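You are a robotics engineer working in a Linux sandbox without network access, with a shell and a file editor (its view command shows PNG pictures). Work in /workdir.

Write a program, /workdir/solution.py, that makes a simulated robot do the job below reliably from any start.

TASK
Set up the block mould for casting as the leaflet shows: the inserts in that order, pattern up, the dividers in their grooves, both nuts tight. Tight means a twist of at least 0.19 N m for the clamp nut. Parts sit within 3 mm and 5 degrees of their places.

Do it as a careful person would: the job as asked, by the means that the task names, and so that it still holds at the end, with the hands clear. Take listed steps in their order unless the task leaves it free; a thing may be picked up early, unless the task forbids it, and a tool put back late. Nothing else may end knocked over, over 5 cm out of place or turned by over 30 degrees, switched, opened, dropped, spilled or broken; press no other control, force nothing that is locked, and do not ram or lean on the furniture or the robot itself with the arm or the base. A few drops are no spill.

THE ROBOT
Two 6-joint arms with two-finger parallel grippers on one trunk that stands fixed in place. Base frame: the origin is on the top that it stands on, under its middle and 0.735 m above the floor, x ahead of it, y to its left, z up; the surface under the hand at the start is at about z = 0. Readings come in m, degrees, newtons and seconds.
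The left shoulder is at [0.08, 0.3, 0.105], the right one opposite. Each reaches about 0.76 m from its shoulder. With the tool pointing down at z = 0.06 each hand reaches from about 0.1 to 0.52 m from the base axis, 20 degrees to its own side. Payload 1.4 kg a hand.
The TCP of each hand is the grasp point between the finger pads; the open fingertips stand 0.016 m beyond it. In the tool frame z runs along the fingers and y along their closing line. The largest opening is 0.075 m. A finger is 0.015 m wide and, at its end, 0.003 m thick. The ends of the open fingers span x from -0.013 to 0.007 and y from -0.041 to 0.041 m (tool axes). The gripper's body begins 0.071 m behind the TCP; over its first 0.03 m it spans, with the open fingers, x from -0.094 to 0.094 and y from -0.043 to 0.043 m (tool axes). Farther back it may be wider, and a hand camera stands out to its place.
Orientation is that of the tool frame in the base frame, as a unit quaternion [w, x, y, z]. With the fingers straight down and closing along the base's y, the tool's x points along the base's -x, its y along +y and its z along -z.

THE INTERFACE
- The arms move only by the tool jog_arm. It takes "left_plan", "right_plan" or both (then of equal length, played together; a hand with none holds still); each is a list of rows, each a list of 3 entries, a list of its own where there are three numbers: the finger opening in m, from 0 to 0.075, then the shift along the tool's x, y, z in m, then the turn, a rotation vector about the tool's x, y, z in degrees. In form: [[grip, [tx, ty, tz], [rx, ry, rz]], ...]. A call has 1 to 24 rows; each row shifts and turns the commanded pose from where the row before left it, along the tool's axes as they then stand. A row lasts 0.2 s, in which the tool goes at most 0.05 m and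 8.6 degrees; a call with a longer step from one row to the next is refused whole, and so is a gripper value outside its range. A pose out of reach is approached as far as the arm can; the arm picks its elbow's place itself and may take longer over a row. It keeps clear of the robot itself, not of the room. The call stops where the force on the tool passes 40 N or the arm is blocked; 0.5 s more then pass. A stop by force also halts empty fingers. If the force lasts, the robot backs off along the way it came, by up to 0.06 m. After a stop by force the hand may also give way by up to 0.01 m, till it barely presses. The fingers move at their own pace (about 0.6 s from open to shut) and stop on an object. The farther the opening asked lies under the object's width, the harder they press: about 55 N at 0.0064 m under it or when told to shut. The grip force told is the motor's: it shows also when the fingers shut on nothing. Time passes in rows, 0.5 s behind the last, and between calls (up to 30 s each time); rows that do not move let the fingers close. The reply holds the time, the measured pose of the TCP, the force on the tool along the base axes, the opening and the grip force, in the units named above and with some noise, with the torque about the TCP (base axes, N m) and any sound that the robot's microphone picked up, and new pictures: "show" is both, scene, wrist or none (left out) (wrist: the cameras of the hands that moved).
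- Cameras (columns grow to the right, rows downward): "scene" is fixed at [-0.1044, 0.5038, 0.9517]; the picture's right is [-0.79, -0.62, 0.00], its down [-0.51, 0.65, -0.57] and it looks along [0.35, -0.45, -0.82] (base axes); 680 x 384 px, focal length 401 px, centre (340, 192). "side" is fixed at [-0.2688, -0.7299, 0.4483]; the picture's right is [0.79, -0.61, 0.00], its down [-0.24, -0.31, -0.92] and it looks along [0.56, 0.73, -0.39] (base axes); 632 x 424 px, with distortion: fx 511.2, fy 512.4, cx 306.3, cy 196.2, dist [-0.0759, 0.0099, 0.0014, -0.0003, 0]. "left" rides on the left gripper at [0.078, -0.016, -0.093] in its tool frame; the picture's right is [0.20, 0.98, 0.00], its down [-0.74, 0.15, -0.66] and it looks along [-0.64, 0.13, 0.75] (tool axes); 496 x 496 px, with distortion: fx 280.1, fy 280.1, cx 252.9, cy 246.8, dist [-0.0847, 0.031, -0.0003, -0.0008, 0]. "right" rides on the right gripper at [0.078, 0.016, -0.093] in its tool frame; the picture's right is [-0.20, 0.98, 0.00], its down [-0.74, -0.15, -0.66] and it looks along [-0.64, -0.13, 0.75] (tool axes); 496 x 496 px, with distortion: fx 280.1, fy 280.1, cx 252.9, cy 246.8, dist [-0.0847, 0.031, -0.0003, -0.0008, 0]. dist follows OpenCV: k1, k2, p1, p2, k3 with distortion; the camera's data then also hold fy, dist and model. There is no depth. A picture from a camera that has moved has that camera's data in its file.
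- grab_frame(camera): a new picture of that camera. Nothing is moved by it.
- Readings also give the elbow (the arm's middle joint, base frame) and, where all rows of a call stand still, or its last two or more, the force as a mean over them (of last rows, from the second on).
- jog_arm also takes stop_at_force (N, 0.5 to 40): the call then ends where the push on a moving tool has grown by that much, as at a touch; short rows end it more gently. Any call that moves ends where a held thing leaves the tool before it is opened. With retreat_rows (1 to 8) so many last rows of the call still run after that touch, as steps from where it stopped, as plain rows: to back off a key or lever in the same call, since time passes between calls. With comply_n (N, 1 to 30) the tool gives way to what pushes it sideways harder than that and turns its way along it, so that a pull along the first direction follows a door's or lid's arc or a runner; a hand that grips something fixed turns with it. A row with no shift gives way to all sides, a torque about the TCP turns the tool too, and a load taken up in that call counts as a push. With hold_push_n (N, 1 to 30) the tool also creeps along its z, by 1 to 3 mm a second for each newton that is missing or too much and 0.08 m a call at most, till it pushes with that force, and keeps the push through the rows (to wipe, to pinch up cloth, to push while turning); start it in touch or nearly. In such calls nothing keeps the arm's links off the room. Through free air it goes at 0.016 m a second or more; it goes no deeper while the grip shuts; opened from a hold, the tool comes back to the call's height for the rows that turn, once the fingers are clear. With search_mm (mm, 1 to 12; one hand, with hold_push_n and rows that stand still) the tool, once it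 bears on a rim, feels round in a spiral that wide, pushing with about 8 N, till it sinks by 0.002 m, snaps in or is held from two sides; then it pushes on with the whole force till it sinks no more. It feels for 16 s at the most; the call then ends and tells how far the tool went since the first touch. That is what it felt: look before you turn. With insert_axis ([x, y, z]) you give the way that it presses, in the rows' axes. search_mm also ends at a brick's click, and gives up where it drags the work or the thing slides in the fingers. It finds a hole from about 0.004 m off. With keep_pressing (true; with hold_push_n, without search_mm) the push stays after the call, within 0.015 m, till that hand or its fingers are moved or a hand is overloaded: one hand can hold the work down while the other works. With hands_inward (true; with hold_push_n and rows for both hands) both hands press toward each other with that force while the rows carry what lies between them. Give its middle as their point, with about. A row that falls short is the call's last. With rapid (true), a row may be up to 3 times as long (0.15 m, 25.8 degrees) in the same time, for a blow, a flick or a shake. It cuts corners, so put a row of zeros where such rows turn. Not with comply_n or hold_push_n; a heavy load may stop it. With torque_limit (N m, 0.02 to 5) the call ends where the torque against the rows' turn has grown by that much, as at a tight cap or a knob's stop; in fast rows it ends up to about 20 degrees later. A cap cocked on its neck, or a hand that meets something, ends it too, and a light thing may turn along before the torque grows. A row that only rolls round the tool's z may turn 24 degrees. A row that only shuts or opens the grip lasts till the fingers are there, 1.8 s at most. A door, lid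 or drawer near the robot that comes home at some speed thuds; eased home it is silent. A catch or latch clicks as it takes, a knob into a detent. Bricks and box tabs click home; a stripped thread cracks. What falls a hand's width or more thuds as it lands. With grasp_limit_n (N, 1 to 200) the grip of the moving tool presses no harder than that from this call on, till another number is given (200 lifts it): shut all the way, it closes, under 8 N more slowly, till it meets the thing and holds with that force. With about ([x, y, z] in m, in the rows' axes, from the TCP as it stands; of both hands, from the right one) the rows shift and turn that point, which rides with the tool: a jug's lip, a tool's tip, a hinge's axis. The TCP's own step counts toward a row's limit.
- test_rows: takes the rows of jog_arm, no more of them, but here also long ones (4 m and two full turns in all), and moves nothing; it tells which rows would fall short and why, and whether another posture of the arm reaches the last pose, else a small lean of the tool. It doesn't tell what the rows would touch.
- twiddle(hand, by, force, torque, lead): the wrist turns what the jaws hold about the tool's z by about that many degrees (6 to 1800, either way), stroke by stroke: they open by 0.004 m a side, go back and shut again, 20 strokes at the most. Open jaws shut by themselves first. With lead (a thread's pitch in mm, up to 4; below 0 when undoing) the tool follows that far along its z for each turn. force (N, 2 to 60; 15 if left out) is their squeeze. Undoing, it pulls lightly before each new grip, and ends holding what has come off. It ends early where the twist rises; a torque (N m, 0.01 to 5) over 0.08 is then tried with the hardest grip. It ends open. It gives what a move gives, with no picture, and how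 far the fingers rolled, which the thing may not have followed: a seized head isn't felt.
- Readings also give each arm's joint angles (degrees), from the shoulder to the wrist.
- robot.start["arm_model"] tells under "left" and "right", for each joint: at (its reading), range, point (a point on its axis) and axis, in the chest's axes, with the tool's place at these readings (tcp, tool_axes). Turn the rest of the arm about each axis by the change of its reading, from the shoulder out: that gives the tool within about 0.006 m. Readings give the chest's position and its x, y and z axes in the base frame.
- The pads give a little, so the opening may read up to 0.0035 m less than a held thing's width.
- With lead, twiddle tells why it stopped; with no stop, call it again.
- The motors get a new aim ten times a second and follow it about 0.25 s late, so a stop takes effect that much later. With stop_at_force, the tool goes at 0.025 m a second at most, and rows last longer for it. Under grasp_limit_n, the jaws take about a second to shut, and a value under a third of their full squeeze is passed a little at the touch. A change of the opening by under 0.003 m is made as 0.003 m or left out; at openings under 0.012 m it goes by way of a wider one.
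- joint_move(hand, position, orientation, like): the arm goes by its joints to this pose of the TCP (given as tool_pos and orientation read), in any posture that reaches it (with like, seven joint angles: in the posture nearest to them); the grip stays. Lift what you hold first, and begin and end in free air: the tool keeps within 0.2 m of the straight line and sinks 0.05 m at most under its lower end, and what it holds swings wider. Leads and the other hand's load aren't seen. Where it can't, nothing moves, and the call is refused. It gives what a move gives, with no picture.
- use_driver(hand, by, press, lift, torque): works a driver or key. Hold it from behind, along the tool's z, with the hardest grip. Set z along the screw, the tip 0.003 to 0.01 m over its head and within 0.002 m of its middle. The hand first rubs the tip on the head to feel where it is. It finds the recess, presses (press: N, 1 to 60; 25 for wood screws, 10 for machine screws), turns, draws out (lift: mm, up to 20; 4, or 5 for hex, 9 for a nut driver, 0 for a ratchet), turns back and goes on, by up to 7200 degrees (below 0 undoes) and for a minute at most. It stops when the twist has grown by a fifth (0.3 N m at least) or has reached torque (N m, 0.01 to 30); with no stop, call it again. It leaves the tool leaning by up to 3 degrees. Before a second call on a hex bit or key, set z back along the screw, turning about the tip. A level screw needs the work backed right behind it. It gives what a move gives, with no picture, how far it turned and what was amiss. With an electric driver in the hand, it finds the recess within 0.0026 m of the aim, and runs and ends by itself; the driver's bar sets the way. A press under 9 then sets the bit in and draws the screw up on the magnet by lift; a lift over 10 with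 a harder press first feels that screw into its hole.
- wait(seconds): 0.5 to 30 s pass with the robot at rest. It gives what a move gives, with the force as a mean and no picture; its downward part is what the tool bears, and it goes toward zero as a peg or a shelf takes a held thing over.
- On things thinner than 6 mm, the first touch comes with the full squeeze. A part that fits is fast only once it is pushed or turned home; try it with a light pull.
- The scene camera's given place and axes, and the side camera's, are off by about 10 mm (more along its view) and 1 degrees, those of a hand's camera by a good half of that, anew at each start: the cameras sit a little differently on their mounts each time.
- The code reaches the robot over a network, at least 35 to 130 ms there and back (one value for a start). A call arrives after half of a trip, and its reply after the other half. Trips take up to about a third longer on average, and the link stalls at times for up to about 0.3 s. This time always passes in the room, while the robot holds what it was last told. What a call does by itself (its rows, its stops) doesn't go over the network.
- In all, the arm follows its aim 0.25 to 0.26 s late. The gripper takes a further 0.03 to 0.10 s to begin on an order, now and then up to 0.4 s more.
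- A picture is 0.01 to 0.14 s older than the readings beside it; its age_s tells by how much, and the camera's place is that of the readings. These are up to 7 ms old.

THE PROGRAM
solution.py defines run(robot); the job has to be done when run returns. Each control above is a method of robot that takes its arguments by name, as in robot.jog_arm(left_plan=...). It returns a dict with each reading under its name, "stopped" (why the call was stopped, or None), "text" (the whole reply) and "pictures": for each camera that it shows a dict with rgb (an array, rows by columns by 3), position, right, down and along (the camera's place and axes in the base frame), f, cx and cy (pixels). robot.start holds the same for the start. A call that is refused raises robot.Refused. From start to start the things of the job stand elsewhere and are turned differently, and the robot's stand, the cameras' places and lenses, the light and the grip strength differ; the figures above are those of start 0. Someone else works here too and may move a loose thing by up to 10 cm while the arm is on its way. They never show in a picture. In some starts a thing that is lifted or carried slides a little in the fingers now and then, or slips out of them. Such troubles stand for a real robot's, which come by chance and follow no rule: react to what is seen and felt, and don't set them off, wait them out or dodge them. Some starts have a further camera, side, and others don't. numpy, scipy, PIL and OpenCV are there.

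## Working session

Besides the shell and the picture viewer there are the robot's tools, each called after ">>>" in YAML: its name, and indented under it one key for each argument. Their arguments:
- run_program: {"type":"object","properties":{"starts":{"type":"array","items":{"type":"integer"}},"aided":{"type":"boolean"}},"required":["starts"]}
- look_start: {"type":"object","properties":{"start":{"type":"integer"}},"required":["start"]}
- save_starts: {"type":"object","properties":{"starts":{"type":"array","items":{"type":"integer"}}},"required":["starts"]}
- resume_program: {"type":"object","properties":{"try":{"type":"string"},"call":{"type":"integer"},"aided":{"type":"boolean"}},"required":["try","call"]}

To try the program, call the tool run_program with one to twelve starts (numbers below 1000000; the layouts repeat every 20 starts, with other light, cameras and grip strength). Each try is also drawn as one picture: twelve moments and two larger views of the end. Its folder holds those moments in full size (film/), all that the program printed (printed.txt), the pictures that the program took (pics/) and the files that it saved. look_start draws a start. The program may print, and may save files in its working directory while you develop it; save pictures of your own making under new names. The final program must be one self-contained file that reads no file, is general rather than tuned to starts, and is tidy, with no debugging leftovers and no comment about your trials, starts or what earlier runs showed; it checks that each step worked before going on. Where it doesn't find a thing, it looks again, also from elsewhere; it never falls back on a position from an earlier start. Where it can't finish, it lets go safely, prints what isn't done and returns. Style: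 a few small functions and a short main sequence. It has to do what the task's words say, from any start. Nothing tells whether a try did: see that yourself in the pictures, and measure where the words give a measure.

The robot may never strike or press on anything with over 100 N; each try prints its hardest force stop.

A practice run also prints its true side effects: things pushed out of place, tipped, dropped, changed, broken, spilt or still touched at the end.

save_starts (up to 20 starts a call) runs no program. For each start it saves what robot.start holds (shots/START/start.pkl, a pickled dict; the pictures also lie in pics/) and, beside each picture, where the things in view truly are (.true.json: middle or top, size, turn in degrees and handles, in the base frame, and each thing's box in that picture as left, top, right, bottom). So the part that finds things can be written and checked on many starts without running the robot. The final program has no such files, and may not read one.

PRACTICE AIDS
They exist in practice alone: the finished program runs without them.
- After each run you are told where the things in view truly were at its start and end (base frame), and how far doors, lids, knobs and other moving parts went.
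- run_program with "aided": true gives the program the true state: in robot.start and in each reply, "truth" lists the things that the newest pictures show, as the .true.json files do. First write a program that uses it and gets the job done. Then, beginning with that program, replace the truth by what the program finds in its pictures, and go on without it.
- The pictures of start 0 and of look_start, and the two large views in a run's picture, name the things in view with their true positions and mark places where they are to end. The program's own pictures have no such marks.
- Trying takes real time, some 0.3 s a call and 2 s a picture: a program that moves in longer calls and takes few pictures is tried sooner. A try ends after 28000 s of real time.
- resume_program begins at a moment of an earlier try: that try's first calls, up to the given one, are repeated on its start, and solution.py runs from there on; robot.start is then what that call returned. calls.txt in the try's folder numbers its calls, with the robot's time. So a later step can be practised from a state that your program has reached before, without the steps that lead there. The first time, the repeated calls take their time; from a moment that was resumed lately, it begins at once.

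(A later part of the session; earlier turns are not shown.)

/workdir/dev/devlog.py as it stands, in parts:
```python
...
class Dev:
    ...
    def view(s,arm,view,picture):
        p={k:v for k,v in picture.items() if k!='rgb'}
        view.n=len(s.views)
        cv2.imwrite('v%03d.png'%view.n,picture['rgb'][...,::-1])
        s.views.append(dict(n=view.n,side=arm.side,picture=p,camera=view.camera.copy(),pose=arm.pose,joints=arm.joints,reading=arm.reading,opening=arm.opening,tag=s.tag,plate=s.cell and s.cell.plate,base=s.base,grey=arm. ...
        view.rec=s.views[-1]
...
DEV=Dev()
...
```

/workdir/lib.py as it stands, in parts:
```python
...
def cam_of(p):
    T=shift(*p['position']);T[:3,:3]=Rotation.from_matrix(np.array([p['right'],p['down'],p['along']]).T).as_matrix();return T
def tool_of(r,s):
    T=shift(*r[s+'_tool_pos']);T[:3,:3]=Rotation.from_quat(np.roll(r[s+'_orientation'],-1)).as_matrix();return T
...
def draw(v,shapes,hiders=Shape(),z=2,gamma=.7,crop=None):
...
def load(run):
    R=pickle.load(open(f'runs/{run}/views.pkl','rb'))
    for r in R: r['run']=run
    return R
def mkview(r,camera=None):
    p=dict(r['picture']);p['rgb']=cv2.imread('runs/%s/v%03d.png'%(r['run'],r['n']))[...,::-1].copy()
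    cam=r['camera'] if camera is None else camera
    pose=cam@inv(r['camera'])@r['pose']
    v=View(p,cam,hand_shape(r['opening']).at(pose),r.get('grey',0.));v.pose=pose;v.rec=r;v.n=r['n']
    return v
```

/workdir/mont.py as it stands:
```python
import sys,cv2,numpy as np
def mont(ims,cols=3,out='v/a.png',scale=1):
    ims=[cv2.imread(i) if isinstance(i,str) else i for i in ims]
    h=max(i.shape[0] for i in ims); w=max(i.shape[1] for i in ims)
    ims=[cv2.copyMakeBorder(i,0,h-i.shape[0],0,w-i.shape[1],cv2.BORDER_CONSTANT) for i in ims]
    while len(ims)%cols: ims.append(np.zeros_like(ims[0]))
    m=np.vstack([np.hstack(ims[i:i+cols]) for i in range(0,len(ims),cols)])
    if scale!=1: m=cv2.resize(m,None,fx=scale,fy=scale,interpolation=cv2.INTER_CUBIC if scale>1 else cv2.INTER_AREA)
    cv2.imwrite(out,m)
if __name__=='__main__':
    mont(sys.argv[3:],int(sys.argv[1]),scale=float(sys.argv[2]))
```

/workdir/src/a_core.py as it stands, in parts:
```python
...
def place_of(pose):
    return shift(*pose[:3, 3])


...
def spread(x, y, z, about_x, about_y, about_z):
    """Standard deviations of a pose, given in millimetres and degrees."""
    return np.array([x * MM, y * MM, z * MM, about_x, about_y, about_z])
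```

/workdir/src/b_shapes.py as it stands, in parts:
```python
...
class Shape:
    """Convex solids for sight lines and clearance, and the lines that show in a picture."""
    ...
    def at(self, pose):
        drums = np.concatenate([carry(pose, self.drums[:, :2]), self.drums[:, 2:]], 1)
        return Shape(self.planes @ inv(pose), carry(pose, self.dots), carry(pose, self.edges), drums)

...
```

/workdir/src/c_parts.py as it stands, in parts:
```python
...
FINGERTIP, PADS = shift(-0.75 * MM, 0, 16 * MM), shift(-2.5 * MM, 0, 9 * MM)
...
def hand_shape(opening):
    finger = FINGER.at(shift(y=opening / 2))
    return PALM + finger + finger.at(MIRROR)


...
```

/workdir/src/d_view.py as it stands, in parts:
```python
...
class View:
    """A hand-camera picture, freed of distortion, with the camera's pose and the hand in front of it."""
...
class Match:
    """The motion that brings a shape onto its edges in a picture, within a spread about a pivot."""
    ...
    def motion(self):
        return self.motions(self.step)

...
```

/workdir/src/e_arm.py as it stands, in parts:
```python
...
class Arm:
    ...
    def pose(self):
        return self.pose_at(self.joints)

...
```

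View /workdir/v/b.png

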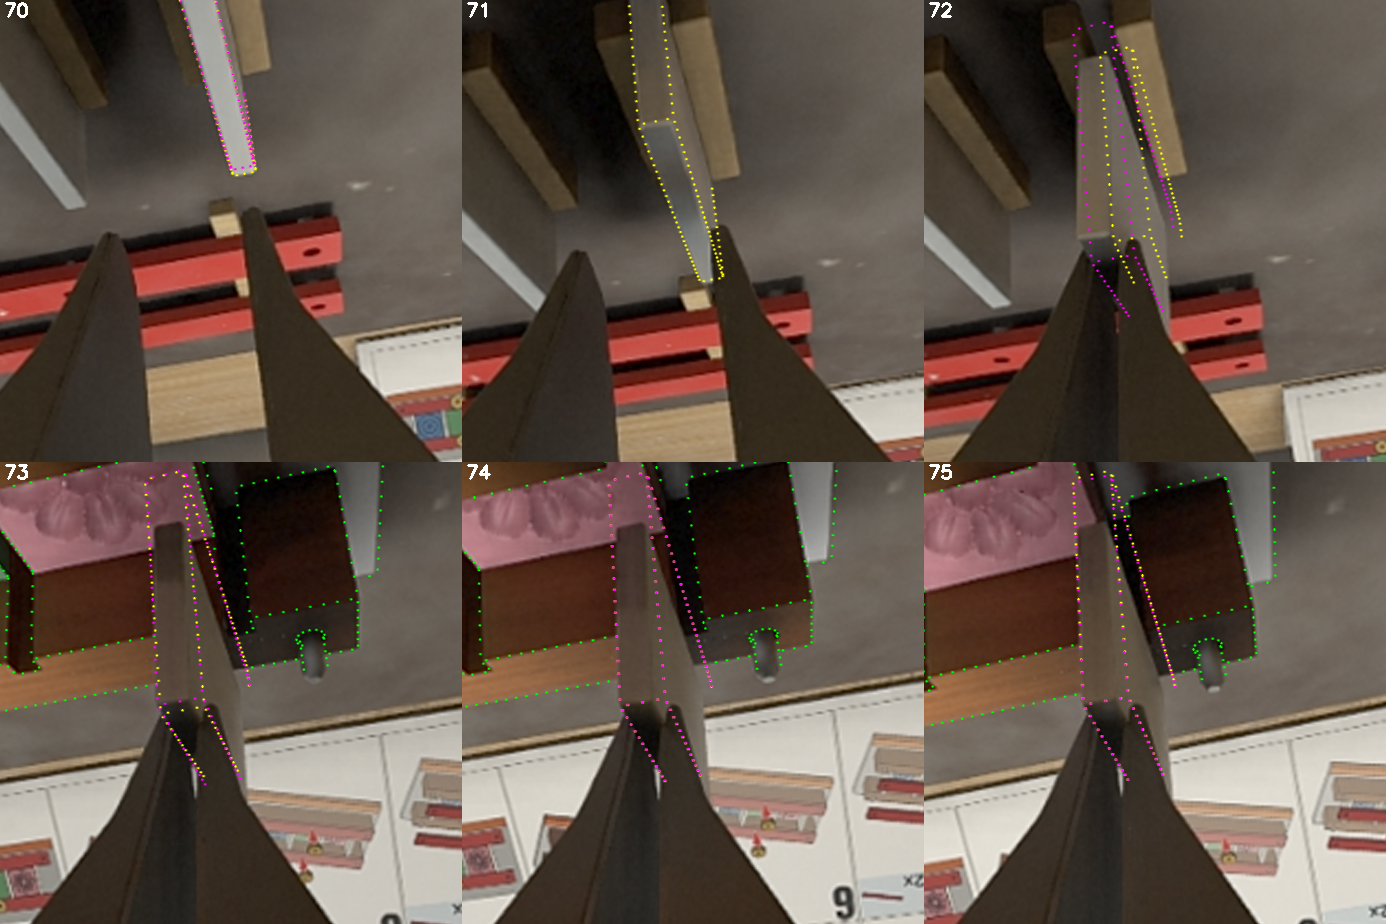

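View /workdir/v/a.png

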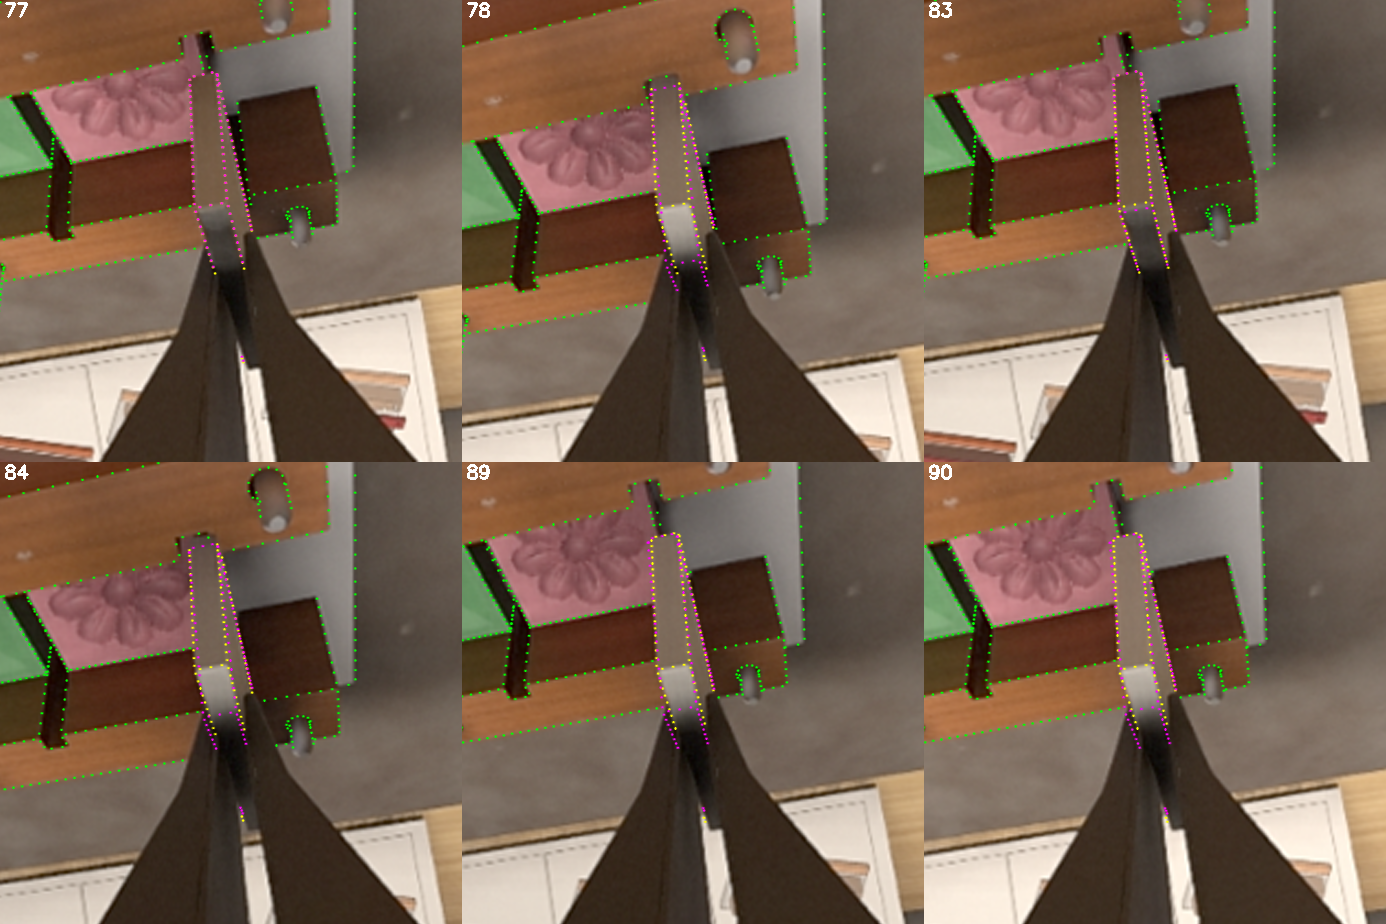

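```bash
cd /workdir; for s in 1 2 6 7 8 11 12 14 15 16; do echo == $s; grep -E "^mount|BEARINGS" runs/025_start$s/log.txt | sed -E 's/ +/ /g' | cut -c1-150|head -12; done
```

```text
== 1
mount left 0.9850123884462814 [ 3.97 3.82 -6.05 -0.34 0.21 -0.17]
BEARINGS left 5 True [ 0.59 -1. 1.09 2.34 3.34 0.01] [27.42 -0.85 -1.02] [ 0.05 -0.08]
mount right 0.9925061942231406 [3.95 1.24 0.76 0.3 0.31 0.18]
BEARINGS right 3 True [-0.76 0.04 0.11 -3.17 0.95 -3.86] [-8.28 0.93 -0.29] [ 0.04 -0.06]
== 2
mount left 0.6980907782558203 [15.03 1.45 -5.85 -0.72 -0.37 0.19]
mount left 0.5665226697978919 [11.97 4.14 -0.52 -0.04 0.5 0.01]
mount left 0.9850123884462814 [16.32 -0.1 -8.75 0.28 0.03 -0.01]
BEARINGS left 4 True [ 1.38 1.09 -1.15 -2.34 -0.9 1.73] [-40.11 12.68 1.88] [ 0.04 -0.06]
mount right 0.8965116063989405 [ 8.01 3.1 -3.43 -0.1 -0.23 0.24]
BEARINGS right 4 True [ 1.68 0.9 -1.01 -5.76 -0.48 0.17] [-37.34 4.22 2.71] [ 0.02 -0.05]
== 6
mount left 0.9850123884462814 [12.45 3.45 -5.14 -0.4 -0.05 -0.09]
BEARINGS left 4 True [-3.03 1.03 -1.84 -1.42 -1.06 -2.78] [-8.84 22.41 0.04] [ 0.11 -0.14]
mount right 0.9850123884462814 [-1.17 2.97 3.09 0.39 0.11 0.11]
BEARINGS right 5 True [-3.18 -0.17 0.01 -0.51 -0.35 -2.94] [-30.21 20.63 -1.38] [ 0.05 -0.04]
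== 7
mount left 0.9801265345574751 [-2.11 -2.02 -1.04 0.27 -0.17 -0.41]
BEARINGS left 5 True [-3.51 -0.71 0.07 0.1 -0.62 -3.2 ] [11.02 11.48 -2.22] [ 0.07 -0.12]
mount right 0.9743190984748276 [-2.13 -4.24 4.67 0.21 -0.27 0.06]
BEARINGS right 5 True [-4.94 0.58 0.15 0.4 1.19 -1.9 ] [-36.67 17.72 1.3 ] [ 0.05 -0.11]
== 8
mount left 0.9850123884462814 [ 1.11 2.86 -3.85 -0.43 0.01 -0.06]
BEARINGS left 5 True [ 1.58 0.84 -1.16 -2.11 -0.01 1.55] [-20.99 4.58 1.35] [ 0.01 -0.04]
mount right 0.9351636998963196 [-1.18 0.2 -4.77 -0.21 -0.36 0.45]
BEARINGS right 4 True [ 1.53 0.35 0.64 -0.21 1.4 -4.2 ] [6.14 4.68 1.36] [ 0.02 -0.05]
== 11
mount left 0.9999999999999999 [-5.55 1.97 -8.21 -0.29 -0.12 -0.32]
BEARINGS left 5 True [ 3.05 1.09 0.28 1.59 -0.54 3.32] [ -0.21 -23.19 2.55] [-0. -0.04]
mount right 0.9593314869211091 [ 6.29 -0.78 -5.91 0.13 -0.12 0.06]
BEARINGS right 5 True [ 2.65 -0.66 -0.04 -0.63 3.04 -0.58] [ 17.59 -17.22 -3.02] [ 0.04 -0.07]
== 12
mount left 0.9925061942231406 [ 1.08 -3.86 1.37 0.42 -0.22 -0.13]
BEARINGS left 4 True [ 2.69 0.93 -1.46 -1.31 -1.11 3.05] [-26.61 -8.68 0.46] [ 0.04 -0.07]
mount right 0.9775185826694222 [ 1.05 -0.96 -4.23 0.06 -0.01 0.18]
BEARINGS right 5 True [ 1.73 -0.08 -0.59 -0.38 0.66 -2.41] [ 3.72 0.17 -2.43] [ 0.04 -0.07]
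== 14
mount left 0.9925061942231406 [ 4.08 -1.88 0.29 -0.23 0.51 -0.15]
BEARINGS left 5 True [-4.74 0.84 -0.97 0.66 -1.56 -4.14] [12.76 12.49 1.92] [ 0.04 -0.09]
mount right 0.9850123884462814 [ 4.78 -5.5 -7.04 0.35 -0.21 0.1 ]
BEARINGS right 4 True [-4.97 0.26 0.31 2.25 0.09 -2.59] [-26.79 8.68 -0.79] [ 0.01 -0.09]
== 15
mount left 0.9999999999999999 [-0.25 -4.26 3.98 0.21 0.12 -0.08]
BEARINGS left 4 True [ 0.65 0.98 -0.96 -0.97 0.5 0.64] [-9.37 6.6 1.66] [-0.01 -0.03]
mount right 0.8546959120694941 [-2.68 -1.05 -0.6 -0.06 -0.65 0.11]
BEARINGS right 5 True [-1.23 -0.08 -0.73 0.25 0.61 -0.92] [-8.55 11.84 -3.01] [ 0.04 -0.06]
== 16
mount left 0.9999999999999999 [-6.98 2.14 7.25 0.18 -0.22 0.19]
BEARINGS left 5 True [-2.61 0.75 0.31 1.5 -1.17 -2.18] [16.62 -2.12 3.16] [ 0.03 -0.03]
mount right 0.5655487437411651 [ 7.68 -4.31 2.46 -0.6 0.21 0.5 ]
mount right 0.5563162244072088 [ 8.71 -4.66 0.04 -0.22 0.23 0.48]
mount right 0.5752681076558923 [ 8.34 -4.49 1.18 -0.48 0.21 0.52]
mount right 0.4980521478865466 [ 9.48 -4.93 -1.87 0.28 0.41 0.25]
BEARINGS right 4 False [-2.41 0.15 0.71 -2.97 1.36 -0.07] [-20. 11.08 -3.2 ] [-0.01 -0.01]
mount right 0.5485447126059352 [ 8.44 -4.53 -0.15 -0.3 0.16 0.45]
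mount right 0.6908061110353174 [10.69 -5.15 -4.21 -0.1 0.3 0.41]
mount right 0.6838156103395868 [10.66 -5.14 -4.15 -0.11 0.19 0.44]
mount right 0.6401567516224578 [10.32 -4.99 -3.37 -0.22 0.19 0.45]
mount right 0.5899256693223109 [ 3.19 -3.33 8.2 -0.38 0.02 0.28]
```

```bash
cd /workdir; for s in 1 2 7 11 12 14 15; do echo == $s; grep -E "^PLAN|TROUBLE|RETRY|jog|OUT OF|SOUND" runs/025_start$s/log.txt | grep -B2 -E "TROUBLE|RETRY (rail|flower)|SOUND" | sed -E 's/ +/ /g' | cut -c1-150|head -32; done
```

```text
== 1
PLAN ring insert True left [ -0. -4.6 23.55 -119.84 119.84 14.71] [394.07 148.5 17.5 0. 0. 179.31]
PLAN rail True left [ -2. 9.79 36.54 107.28 107.28 -33.83] [432.74 204.04 21.5 0. 0. -0.69]
RETRY rail TRUE [ 1. 3. 59.5] tilt 2 dyaw 2.0
--
PLAN clamp bar True left [ 0. 8.17 17.12 111.63 111.63 -27.83] [356.74 204.95 61.5 0. 0. -0.69]
PLAN nut True left [ -0. -7.21 17.44 -107.28 107.28 33.83] [432.74 204.04 69.5 0. 0. 179.31]
TROUBLE a pose is out of reach TRUE [-2.2 6.7 -4.8] tilt 0
== 2
PLAN flower insert False right [ -13.25 0. 25. -180. 0. 0. ] [247.89 -93.26 9.5 0. 0. -88.39]
PLAN flower insert True right [ 6.43 -0. 23.46 -176.99 0. 32.8 ] [362.9 86.04 17.5 0. 0. -88.39]
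TROUBLE a pose is out of reach TRUE [-0.3 -0.3 -0.4] tilt 5 dyaw 0.8
TROUBLE in putting back
--
PLAN ring insert True left [ -0. -4.6 23.55 -119.84 119.84 14.71] [ 366.05 -25.91 17.5 -0. -0. -178.39]
 jog left 5 {} F [0.8, -0.9, 0.5] t 360.8 | stopped in row 1 (left hand): the held thing left the tool; the commanded pose is now the measured one lef
TROUBLE the way is not clear TRUE [ 0.7 -4.2 -15.9] tilt 17 dyaw 0.2
--
PLAN rail True left [ -2. -4.6 37.55 -119.84 119.84 14.71] [ 326.49 29. 21.5 -0. -0. -178.39]
PLAN divider True right [ -9.79 0. 42.54 0. 145. 0. ] [362.11 114.03 21.5 0. 0. 1.61]
TROUBLE the fingers met something TRUE [ 1.3 -2.1 0.3] tilt 0 dyaw 0.2
== 7
PLAN flower insert True left [ -0. -2.69 23.4 -123.66 123.66 7.56] [337.9 210.26 17.5 0. 0. 175.91]
TROUBLE the flower insert is not where it was TRUE [39.2 65.5 -0.1] tilt 0 dyaw -3.3
--
PLAN clamp bar True right [ -0. -8.17 17.12 -111.63 111.63 27.83] [296.01 157.12 61.5 0. 0. -4.09]
PLAN nut True left [ -0. -2.33 20.54 -110.4 -110.4 -29.58] [371.81 151.69 69.5 0. 0. 175.91]
TROUBLE the nut is not where it was TRUE [5.2 4.5 0.5] tilt 0
PLAN nut True left [ -2.02 -1.17 20.54 -161.14 -43.18 -43.18] [ 371.81 151.69 69.5 -0. -0. -124.09]
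TROUBLE the nut is not where it was TRUE [4.3 7.5 0.7] tilt 0
== 11
PLAN flower insert True left [ -2.69 0. 23.4 0. 173. 0. ] [393.23 -43.07 17.5 0. 0. -87.29]
 OUT OF REACH left [-23.17 -35.19 132.43 75.64 -9.91 9.07] ["n: row 9 (row 9: the arm would meet the robot's body; short by 0.002 m and 8.0 degrees)"]
TROUBLE the way is not clear TRUE [ 0.7 3.1 -3.3] tilt 16 dyaw 4.1
PLAN flower insert True left [ 2.69 -0. 23.4 -179.66 0. 10.99] [393.23 -43.07 17.5 0. 0. 92.71]
PLAN flower insert True right [ -0. -9.79 22.54 -107.28 107.28 33.83] [393.23 -43.07 17.5 0. 0. 2.71]
TROUBLE a pose is out of reach TRUE [ -1.6 -10.2 -4.8] tilt 16 dyaw 1.5
--
 OUT OF REACH left [ -5. -15.43 132.3 64.63 -0.17 0.73] ["n: row 1 (row 1: the arm would meet the robot's body; short by 0.004 m and 3.0 degrees)"]
 OUT OF REACH left [ -4.98 -15.51 132.54 64.35 -0.18 0.75] ["n: row 1 (row 1: the arm would meet the robot's body; short by 0.007 m and 2.0 degrees)"]
TROUBLE the fingers met something TRUE [ 3.4 -3.4 -1.2] tilt 16 dyaw 0.9
PLAN flower insert True left [ 2.69 -0. 23.4 -179.66 0. 10.99] [393.23 -43.07 17.5 0. 0. 92.71]
RETRY flower insert TRUE [5. 1. 3.] tilt 8 dyaw 0.0
RETRY flower insert TRUE [-0. 1. 4.] tilt 9 dyaw 1.0
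RETRY flower insert TRUE [-1. -0. 4.] tilt 8 dyaw 0.0
--
PLAN ring insert True right [ -4.6 0. 23.55 0. 166. 0. ] [ 398.51 -154.95 17.5 0. 0. 92.71]
PLAN rail False left [ -2. 0.75 37. 127.28 127.28 -0. ] [269.5 75.22 9.5 0. 0. 2.71]
TROUBLE the rail is not where it was TRUE [-12. -48.4 -1.8] tilt 0 dyaw -2.0
PLAN rail False left [ -2. -2.04 37.76 -122.05 -122.05 -10.68] [306.41 136.03 9.5 0. 0. -27.29]
PLAN rail True right [ -2. -9.79 36.54 -107.28 107.28 33.83] [433.83 -97.21 21.5 0. 0. 2.71]
RETRY rail TRUE [ 1. -56. 56.5] tilt 3 dyaw -1.0
RETRY rail TRUE [ 3. -53. 56.5] tilt 4 dyaw 0.0
RETRY rail TRUE [ 3. -54. 56.5] tilt 3 dyaw 0.0
RETRY rail TRUE [ 3. -54. 56.5] tilt 3 dyaw 1.0
RETRY rail TRUE [ 4. -55. 56.5] tilt 3 dyaw 1.0
RETRY rail TRUE [ 3. -55. 56.5] tilt 3 dyaw 2.0
TROUBLE the rail does not go in TRUE [ 1.2 -55.5 2.4] tilt 2 dyaw 0.7
== 12
PLAN flower insert True left [ 2.69 -0. 23.4 -179.66 0. 10.99] [379.87 24.35 17.5 0. 0. 92.89]
RETRY flower insert TRUE [5. 4. 5.] tilt 1 dyaw 0.0
PLAN pyramid insert True right [ 0. 4.6 23.55 119.84 119.84 -14.71] [382.7 -31.58 17.5 0. 0. 92.89]
TROUBLE a pose is out of reach TRUE [ 2.7 -0.7 -7. ] tilt 14 dyaw 3.1
== 14
PLAN flower insert True left [ 0. 2.69 23.4 123.66 123.66 -7.56] [329.65 102.22 17.5 0. 0. -4.24]
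PLAN pyramid insert False None None None
TROUBLE the pyramid insert cannot be reached TRUE [ 1.4 -9.8 -1.7] tilt 12 dyaw 0.8
PLAN pyramid insert False None None None
TROUBLE the pyramid insert cannot be reached TRUE [1.8 4.7 0.3] tilt 12 dyaw 0.6
PLAN pyramid insert False None None None
TROUBLE the pyramid insert cannot be reached TRUE [ 2. -5.5 0.5] tilt 12 dyaw 0.4
== 15
PLAN flower insert True left [ -2.69 0. 23.4 0. 173. 0. ] [381.95 20.31 17.5 -0. -0. -90.03]
TROUBLE the flower insert is not where it was TRUE [-14. 70.3 -2.9] tilt 0 dyaw -0.6
PLAN flower insert True left [ 0. 2.69 23.4 123.66 123.66 -7.56] [381.95 20.31 17.5 0. 0. -0.03]
 jog left 4 {} F [-1.4, 0.0, -1.2] t 129.7 | stopped in row 4 (left hand): the held thing left the tool; the commanded pose is now the measured one le
TROUBLE the way is not clear TRUE [ -0.2 -4. -89.1] tilt 0 dyaw 0.2
--
PLAN pyramid insert True left [ 0. 4.6 23.55 119.84 119.84 -14.71] [381.92 -35.69 17.5 0. 0. 89.97]
PLAN ring insert True right [ -0. -2.69 23.4 -123.66 123.66 7.56] [381.89 -91.69 17.5 0. 0. -0.03]
TROUBLE the fingers met something TRUE [ 0.2 0. -1.4] tilt 0 dyaw 0.3
```

```bash
cd /workdir; grep -c "^mount right" runs/025_start16/log.txt; grep "^mount right" runs/025_start16/log.txt | tail -5; cat > t9.py <<'E'
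from lib import *
R=load('025_start16')
ims=[]
for r in [r for r in R if r['side']=='right'][:8:2]:
    v=mkview(r);f=Shape(edges=v.hand.edges);v.hand=Shape()
    im=draw(v,[f],z=1,gamma=.6)[200:480,60:480];cv2.putText(im,str(r['n']),(4,16),0,.6,(255,255,255),2);ims.append(cv2.resize(im,None,fx=1.6,fy=1.6))
mont(ims,2)
E
python3 t9.py
```

```text
11
mount right 0.6838156103395868 [10.66 -5.14 -4.15 -0.11  0.19  0.44]
mount right 0.6401567516224578 [10.32 -4.99 -3.37 -0.22  0.19  0.45]
mount right 0.5899256693223109 [ 3.19 -3.33  8.2  -0.38  0.02  0.28]
mount right 0.5893864808786549 [  8.75 -11.15  -2.79   0.14   0.17  -0.  ]
mount right 0.9668252926979684 [  6.17  -3.9  -11.32   0.3   -0.07  -0.  ]
```

View /workdir/v/a.png

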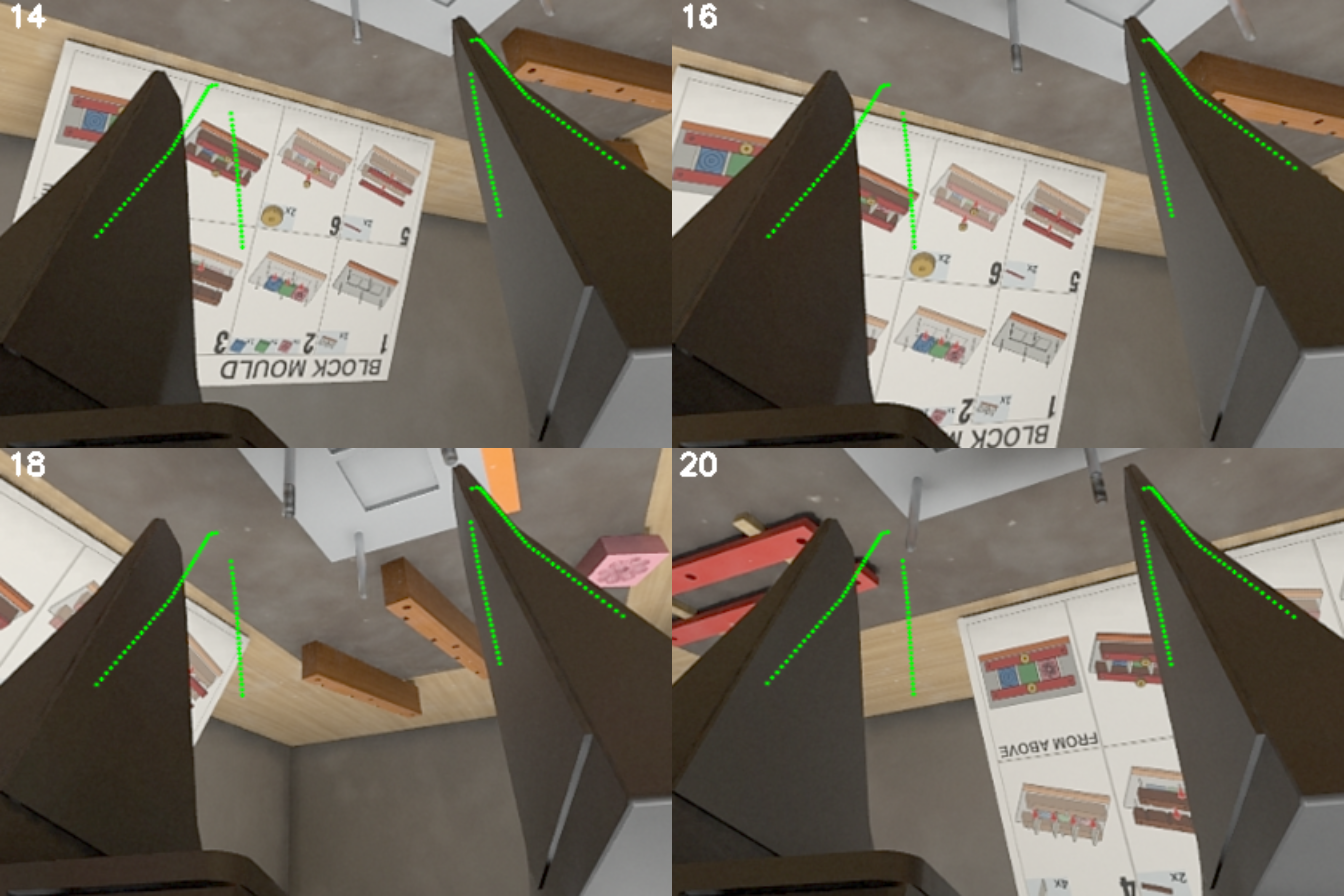

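```bash
cd /workdir; cat > tm.py <<'E'
from lib import *
DEV.quiet=True
def tryit(view,pose):
    fingers,view.hand=Shape(edges=view.hand.edges),Shape()
    out=[]
    pivot=place_of(pose@FINGERTIP)@inv(place_of(view.camera))@view.camera
    for size in (4,7,10):
        m=Match(view,fingers,pivot,spread(size,size,1.6*size,.6,.6,.6))
        m2=Match(view,fingers.at(m.motion),m.motion@pivot,spread(1.5,1.5,3,.3,.3,.3))
        out.append((m.share,m2.share,m.step*m.spread*U))
    return out
for s in range(20):
    st=pickle.load(open(f'shots/{s}/start.pkl','rb'))
    for side in ('left','right'):
        p=st['pictures'][side];T=tool_of(st,side)
        v=View(p,cam_of(p),hand_shape(st[side+'_width']).at(T))
        o=tryit(v,T);print(s,side,np.array([x[:2] for x in o]).ravel(),max(o,key=lambda x:x[0])[2])
for run,side in (('025_start16','right'),('025_start2','left'),('025_start15','right')):
    for r in [r for r in load(run) if r['side']==side][:(8 if '16' in run else 3):2]:
        v=mkview(r);o=tryit(v,v.pose);print(run,r['n'],np.array([x[:2] for x in o]).ravel(),max(o,key=lambda x:x[0])[2])
E
python3 tm.py
```

```text
0 left [0.93 0.93 0.93 0.93 0.93 0.93] [-6.17 -0.81  0.21 -0.16 -0.11 -0.03]
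0 right [0.97 0.97 0.97 0.97 0.97 0.97] [-0.35 -0.56  0.64  0.22 -0.02  0.66]
1 left [0.95 0.95 0.95 0.95 0.95 0.95] [ 4.49  1.37 -6.41  0.02  0.12  0.01]
1 right [0.96 0.96 0.96 0.96 0.96 0.96] [ 0.46 -3.84 -2.05  0.39 -0.3  -0.06]
2 left [0.62 0.74 0.94 0.94 0.95 0.94] [  3.21  -6.45 -17.03   0.21  -0.1   -0.16]
2 right [0.97 0.97 0.97 0.97 0.97 0.97] [ 1.41 -4.58 -7.88  0.04  0.28  0.3 ]
3 left [0.89 0.89 0.89 0.89 0.89 0.89] [-2.05  3.04 -3.62  0.24  0.    0.49]
3 right [0.95 0.95 0.97 0.97 0.97 0.97] [ 3.54 -1.65 -8.1  -0.25  0.04 -0.21]
4 left [0.88 0.88 0.88 0.88 0.9  0.88] [ 1.38 -0.23  5.22 -0.48 -0.09 -0.24]
4 right [0.99 0.99 0.99 0.99 0.99 0.99] [ -2.65  -6.29 -14.15  -0.76  -0.16  -0.2 ]
5 left [0.97 0.97 0.97 0.97 0.97 0.97] [-0.34 -7.44 -5.92  0.14  0.09  0.34]
5 right [1. 1. 1. 1. 1. 1.] [-1.75  0.98 -3.03  0.01  0.19  0.08]
6 left [0.95 0.95 0.95 0.95 0.95 0.95] [  6.03  -5.46 -11.51  -0.01   0.5    0.3 ]
6 right [0.98 0.98 0.98 0.98 0.98 0.98] [ 3.18 -1.85  2.92  0.03 -0.12 -0.14]
7 left [0.99 0.99 0.99 0.99 0.99 0.99] [-2.41  1.72  0.45 -0.03 -0.24 -0.49]
7 right [0.97 0.97 0.97 0.99 0.97 0.99] [-3.72 -1.28  5.59 -0.05  0.15 -0.06]
8 left [0.99 0.99 0.99 0.99 0.99 0.99] [ 3.04  1.87 -3.2   0.07 -0.03  0.22]
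8 right [0.97 1.   0.97 1.   0.97 1.  ] [ 0.45  3.6  -2.66 -0.09  0.19  0.53]
9 left [0.98 0.98 0.98 0.98 0.98 0.98] [-0.01 -2.26 17.05  0.03 -0.26  0.4 ]
9 right [0.97 0.97 0.97 0.97 0.97 0.97] [ 6.19 -3.72  8.96 -0.44 -0.01  0.22]
10 left [1. 1. 1. 1. 1. 1.] [ 9.5  -3.67 -0.81 -0.06  0.06 -0.12]
10 right [1. 1. 1. 1. 1. 1.] [ 2.75  3.59  1.42 -0.21  0.62  0.87]
11 left [0.93 0.93 0.93 0.93 0.93 0.93] [ 0.88  9.6  -2.27 -0.12  0.27  0.05]
11 right [0.97 0.97 0.97 0.97 0.97 0.97] [-2.02 -1.05 -8.04 -0.06  0.03  0.05]
12 left [0.97 0.97 0.97 0.97 0.97 0.97] [-3.5  -2.65  0.07  0.12 -0.36 -0.3 ]
12 right [0.97 0.97 0.97 0.97 0.97 0.97] [-1.1   1.74 -3.44  0.12  0.06  0.15]
13 left [0.98 0.99 0.98 0.99 0.98 0.99] [-6.8  -1.51 -3.05  0.2   0.01  0.3 ]
13 right [0.96 0.96 0.96 0.96 0.96 0.96] [-0.95 -1.94  1.27 -0.36  0.06 -0.41]
14 left [0.98 0.98 0.98 0.98 0.98 0.98] [-1.02 -3.81 -2.61  0.62  0.05  0.07]
14 right [0.97 0.97 0.97 0.97 0.97 0.97] [-6.3   1.53 -7.66 -0.03 -0.01 -0.09]
15 left [0.99 0.99 0.99 0.99 0.99 0.99] [-4.19 -3.46  2.88  0.35 -0.16 -0.08]
15 right [0.9  0.89 0.9  0.89 0.9  0.89] [-0.37  1.98  2.04 -0.54  0.44  0.29]
16 left [0.91 0.92 0.92 0.92 0.92 0.92] [ 0.66  0.27 10.64 -0.11 -0.43 -0.05]
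16 right [0.38 0.41 0.95 0.95 0.94 0.95] [ -9.53  -2.81 -17.79  -0.06  -0.13   0.25]
17 left [0.97 0.97 0.97 0.97 0.97 0.97] [-6.23 -0.16  1.92 -0.1  -0.43 -0.18]
17 right [0.97 0.97 0.97 0.97 0.97 0.97] [ 5.25 -8.03 -8.41 -0.27  0.06  0.59]
18 left [0.94 0.94 0.94 0.94 0.94 0.94] [-4.06 -1.37  4.18 -0.28 -0.33 -0.1 ]
18 right [0.97 0.99 0.99 0.99 0.99 0.99] [  2.07  -3.13 -10.06   0.21  -0.22  -0.05]
19 left [0.97 0.99 0.97 0.99 0.97 0.99] [ 0.77 -3.5   2.74 -0.41  0.04  0.12]
19 right [0.97 0.97 0.97 0.97 0.97 0.97] [-4.35 -0.61 -0.01  0.04  0.12  0.34]
025_start16 14 [0.62 0.97 0.97 0.97 0.97 0.97] [ -9.57  -2.57 -18.    -0.16  -0.09   0.21]
025_start16 16 [0.65 0.97 0.97 1.   0.97 0.97] [ -9.56  -2.63 -17.92  -0.17  -0.11   0.21]
025_start16 18 [0.94 0.94 0.94 0.94 0.94 0.94] [ -9.5   -2.7  -17.81  -0.12  -0.28   0.27]
025_start16 20 [0.6  0.97 0.94 0.97 0.94 0.97] [ -9.42  -2.64 -17.78  -0.18  -0.17   0.04]
025_start2 0 [1. 1. 1. 1. 1. 1.] [  3.23  -6.06 -17.27  -0.04   0.07  -0.16]
025_start2 2 [0.97 0.97 0.97 0.97 0.97 0.97] [  3.26  -6.11 -17.26   0.03   0.13  -0.09]
025_start15 13 [0.85 0.85 0.85 0.85 0.85 0.85] [-0.48  2.53  1.42 -0.62  0.07  0.21]
025_start15 15 [0.83 0.83 0.83 0.83 0.83 0.83] [ 0.17  0.25  0.26 -0.53  0.02  0.14]
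```

```bash
cd /workdir; cat > t9.py <<'E'
from lib import *
DEV.quiet=True
R=load('025_start15')
ims=[]
for r in [r for r in R if r['side']=='right'][:1]:
    v=mkview(r);f=Shape(edges=v.hand.edges);v.hand=Shape()
    pivot=place_of(v.pose@FINGERTIP)@inv(place_of(v.camera))@v.camera
    for rot in (.6,1.5):
        m=Match(v,f,pivot,spread(7,7,11,rot,rot,rot));print(m.share,m.step*m.spread*U,m.doubt*U)
        im=draw(v,[f.at(m.motion)],z=4,gamma=.6)[4*200:4*360,4*120:4*460];ims.append(im)
mont(ims,1)
E
python3 t9.py
```

```text
0.8546959120694941 [-0.48  2.53  1.42 -0.63  0.07  0.21] [0.17 0.2  0.31 0.27 0.38 0.2 ]
0.8134882105469472 [-0.29  2.82  1.48 -1.04 -0.11  0.41] [0.25 0.24 0.32 0.32 0.57 0.3 ]
```

View /workdir/v/a.png

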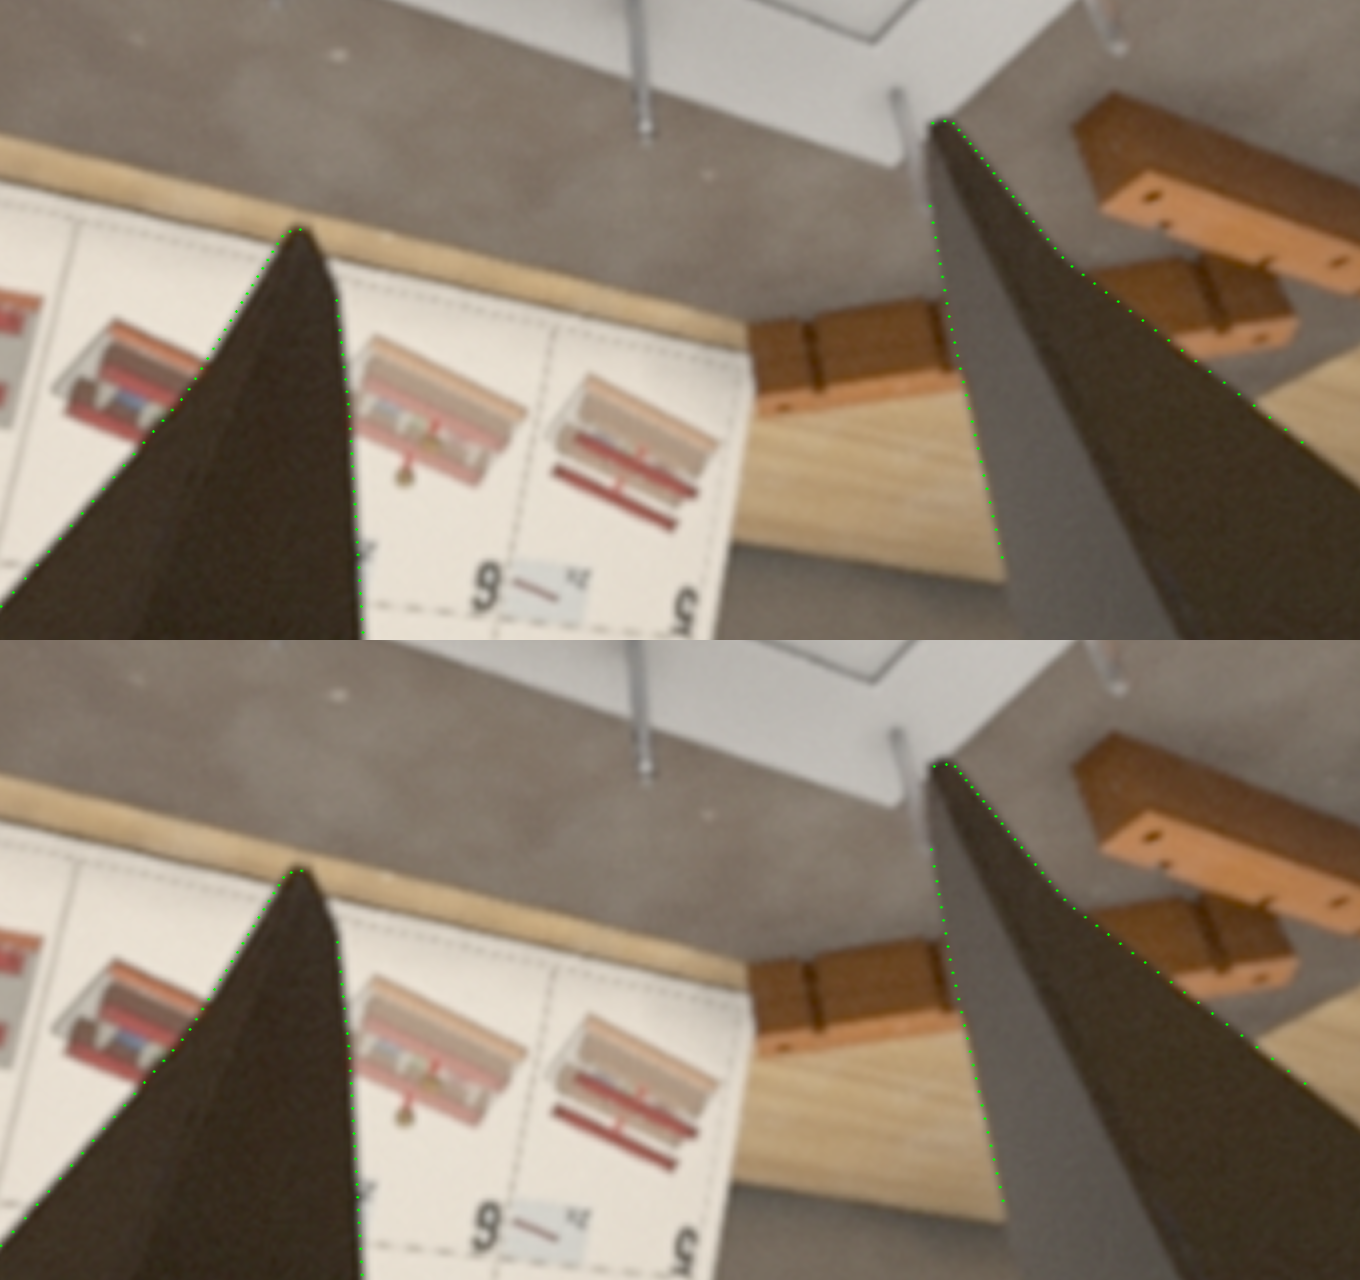

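```bash
cd /workdir; grep -B14 -A12 "left the tool" runs/025_start15/log.txt | sed -E 's/ +/ /g; s/ \+- .*//' | cut -c1-330; echo; grep -B14 -A8 "left the tool" runs/025_start2/log.txt | sed -E 's/ +/ /g; s/ \+- .*//' | cut -c1-330; grep -l "left the tool" runs/*/log.txt runs/*/printed.txt
```

```text
 v30 flower insert n107 0.93 [ 0.44 -1.73 -0.87 0.85 -0.67 0.09]
 v30 flower insert n107 0.93 [ 0.45 -1.76 -0.91 0.82 -0.69 0.09]
 v30 flower insert n108 0.94 [-4.18 0.34 -0.42 1.39 -0.35 0.4 ]
 v30 flower insert n108 0.94 [-0.38 2.96 -0.4 -0.34 -1.39 0.49]
 v30 flower insert n107 0.93 [ 1.3 0.53 -0.36 -1.38 0.32 -0.11]
 v30 flower insert n107 0.93 [-0.01 -1.42 -0.36 0.3 1.38 2.07]
 inspect v30 fit 0.95 [0.95] [ 0.55 -1.63 -0.91 0.82 -0.69 0.09]
 v31 flower insert n108 0.94 [-0. -0.15 -0.5 0.08 0.11 -0. ]
 pick v31 fit 0.95 tilt 1 TRUE [-0.9 -4.6 0.8] tilt 0 dyaw 0.2
 closed 47.1 17.3 [-0.26 -0. -1.47 -0. -0.42 -0. ]
 v32 flower insert n104 0.96 [ 0.06 -0.01 -0.26 -0.06 0.31 0.16]
 v32 flower insert n104 0.96 [ 0.1 -0.02 -0.32 -0.06 0.34 0.16]
 held fit 0.91 0.91 v32 0 [-0.26 -0.02 -1.75 -0.06 -0.12 0.16] TRUE [-0.6 -4. 0.2] tilt 0 dyaw -0.7
 travel left 3 clear 27 [-43.58 39.61 65.82 70.64 4.34 46.16]
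 jog left 4 {} F [-1.4, 0.0, -1.2] t 129.7 | stopped in row 4 (left hand): the held thing left the tool; the commanded pose is now the measured one left joints allow a turn about the tool's z of: [150.0, -90.0] / stopped in row 4 (left hand): the held thing left the tool; the commanded pose is now the measured one
TROUBLE the way is not clear TRUE [ -0.2 -4. -89.1] tilt 0 dyaw 0.2
 travel left 6 clear 75 [-44.28 0.09 93.16 62.52 0.32 1.98]
 v33 fixture n706 0.84 [-2.56 0.48 -1.25 0.09 0.17 -0.33]
MOULD [0. 0. 0. 0. 0. 0.]
 travel left 1 clear 92 [ 10.18 -28.95 103.73 81.28 1.09 3.66]
 v34 flower insert n127 0.95 [-1.98 1.78 -0.21 -0.31 -0.97 1.27]
 v34 flower insert n122 0.96 [ 0.89 2.78 -0.26 -1. 0.28 2.85]
 v34 flower insert n135 0.96 [ 0.93 -1.45 -0.06 0.32 0.92 0.98]
 v34 flower insert n129 0.95 [-1.35 -1.55 -0.16 0.96 -0.32 1.97]
 seen v34 flower insert 0.90 0.79 tilt 1 0 TRUE [ 2.2 -6.5 0.1] tilt 0 dyaw 0.6
PLAN flower insert True left [ -0. -2.69 23.4 -123.66 123.66 7.56] [381.95 20.31 17.5 0. 0. 179.97]
 travel left 1 clear 23 [ 2.08 -2.08 118.47 60.09 5.34 61.62]

 v95 ring insert n142 0.85 [-0.25 -0.72 0.31 0.1 0.02 -0.1 ]
 v95 ring insert n83 0.65 [ 2.61 -1.7 0.09 -9.25 -11.94 -2.1 ]
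 v95 ring insert n140 0.84 [ -6.05 -0.35 9.11 -11.09 6.74 -0.67]
 v95 ring insert n94 0.70 [-2.91 -0.45 0.02 0.84 11.9 -0.84]
 v95 ring insert n94 0.70 [-2.86 -0.45 0.02 1.01 11.88 -2.46]
 inspect v95 fit 0.90 [0.89] [-0.25 -0.7 0.31 0.1 0.02 -0.1 ]
 v96 ring insert n133 0.89 [ 0.52 -0.38 0.25 -0.4 -0.86 -0.3 ]
 pick v96 fit 0.92 tilt 14 TRUE [ 3.3 -5.2 -1.3] tilt 16 dyaw 0.6
 settle 0.89 [-0.88 -0.03 -0.18 0.28 -0.1 -0.03] lag [ 0.09 0.09 -0.35 -0.07 0.09 0.13]
 closed 46.8 17.8 [ 0.48 -0. -0.07 0. 0.17 -0. ]
 v97 ring insert n54 0.44 [ 0.83 0.21 0.05 0.06 -0.73 -0.1 ]
 v97 ring insert n88 0.70 [ 4.46 -0.39 17.89 0.1 -1.76 -0.19]
 held fit 0.49 0.76 v97 0 [ 5.21 -0.38 17.92 0.1 -1.6 -0.19] TRUE [ 1.6 -3.6 -9.8] tilt 17 dyaw -0.2
 travel left 3 clear 24 [-46.33 49.98 42.99 80.12 9.02 41.17]
 jog left 5 {} F [0.8, -0.9, 0.5] t 360.8 | stopped in row 1 (left hand): the held thing left the tool; the commanded pose is now the measured one left joints allow a turn about the tool's z of: [220.0, -30.0] / stopped in row 1 (left hand): the held thing left the tool; the commanded pose is now the measured one
TROUBLE the way is not clear TRUE [ 0.7 -4.2 -15.9] tilt 17 dyaw 0.2
 travel left 1 clear 61 [-37.22 -10.63 101.85 66.05 2.16 1.5 ]
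 v98 fixture n643 0.73 [ 0.36 -1.19 0.01 -0.11 -0.49 0.17]
MOULD [ 0. -0. 0. 0. 0. -0.]
 travel left 1 clear 90 [ 45.83 -31.01 115.17 82.96 2.9 4.96]
 v99 ring insert n79 0.61 [-2.44 -1.83 -4.75 -4.27 12.11 -2.12]
 v99 ring insert n76 0.53 [-1.55 5.49 0.72 13.07 3.43 -0.7 ]
 v99 ring insert n75 0.57 [ 1.5 1.98 -4.24 4.2 -13.33 -0.8 ]
runs/009_start3/log.txt
runs/010_start18/log.txt
runs/025_start15/log.txt
runs/025_start2/log.txt
```

```bash
cd /workdir; grep -h "held fit" runs/02[0-5]_start*/log.txt | wc -l; for f in runs/02[0-5]_start*/log.txt; do awk -v f=$f '/^PLAN/{k=$2; prev=""} /sunk|RETRY| down /{prev=""} /held fit/{ s=$0; sub(/.*\] TRUE/,"TRUE",s); t=$0; sub(/^[^[]*\[/,"",t); sub(/\].*/,"",t); n=split(t,a," "); if(prev!=""){d=((a[1]-p1)^2+(a[3]-p3)^2)^.5; e=a[5]-p5; if(d>3.5||e>5||e<-5) print f,k,$5,"d",d,"rot",e,s} prev=1;p1=a[1];p3=a[3];p5=a[5]}' $f; done | cut -c1-150
```

```text
794
runs/025_start1/log.txt clamp v107 d 4.40433 rot 1.02 TRUE [0.7 2.8 0. ] tilt 2 dyaw -0.6
runs/025_start15/log.txt ring v60 d 1.23584 rot -7.18 TRUE [ 0.2 -0.3 -2.6] tilt 1 dyaw 0.4
runs/025_start16/log.txt divider v73 d 5.43203 rot -3.95 TRUE [18.7 -5.  -9. ] tilt 4 dyaw 0.3
runs/025_start2/log.txt divider v137 d 3.50571 rot -0.99 TRUE [-0.2  0.3  0.1] tilt 9 dyaw 0.1
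```

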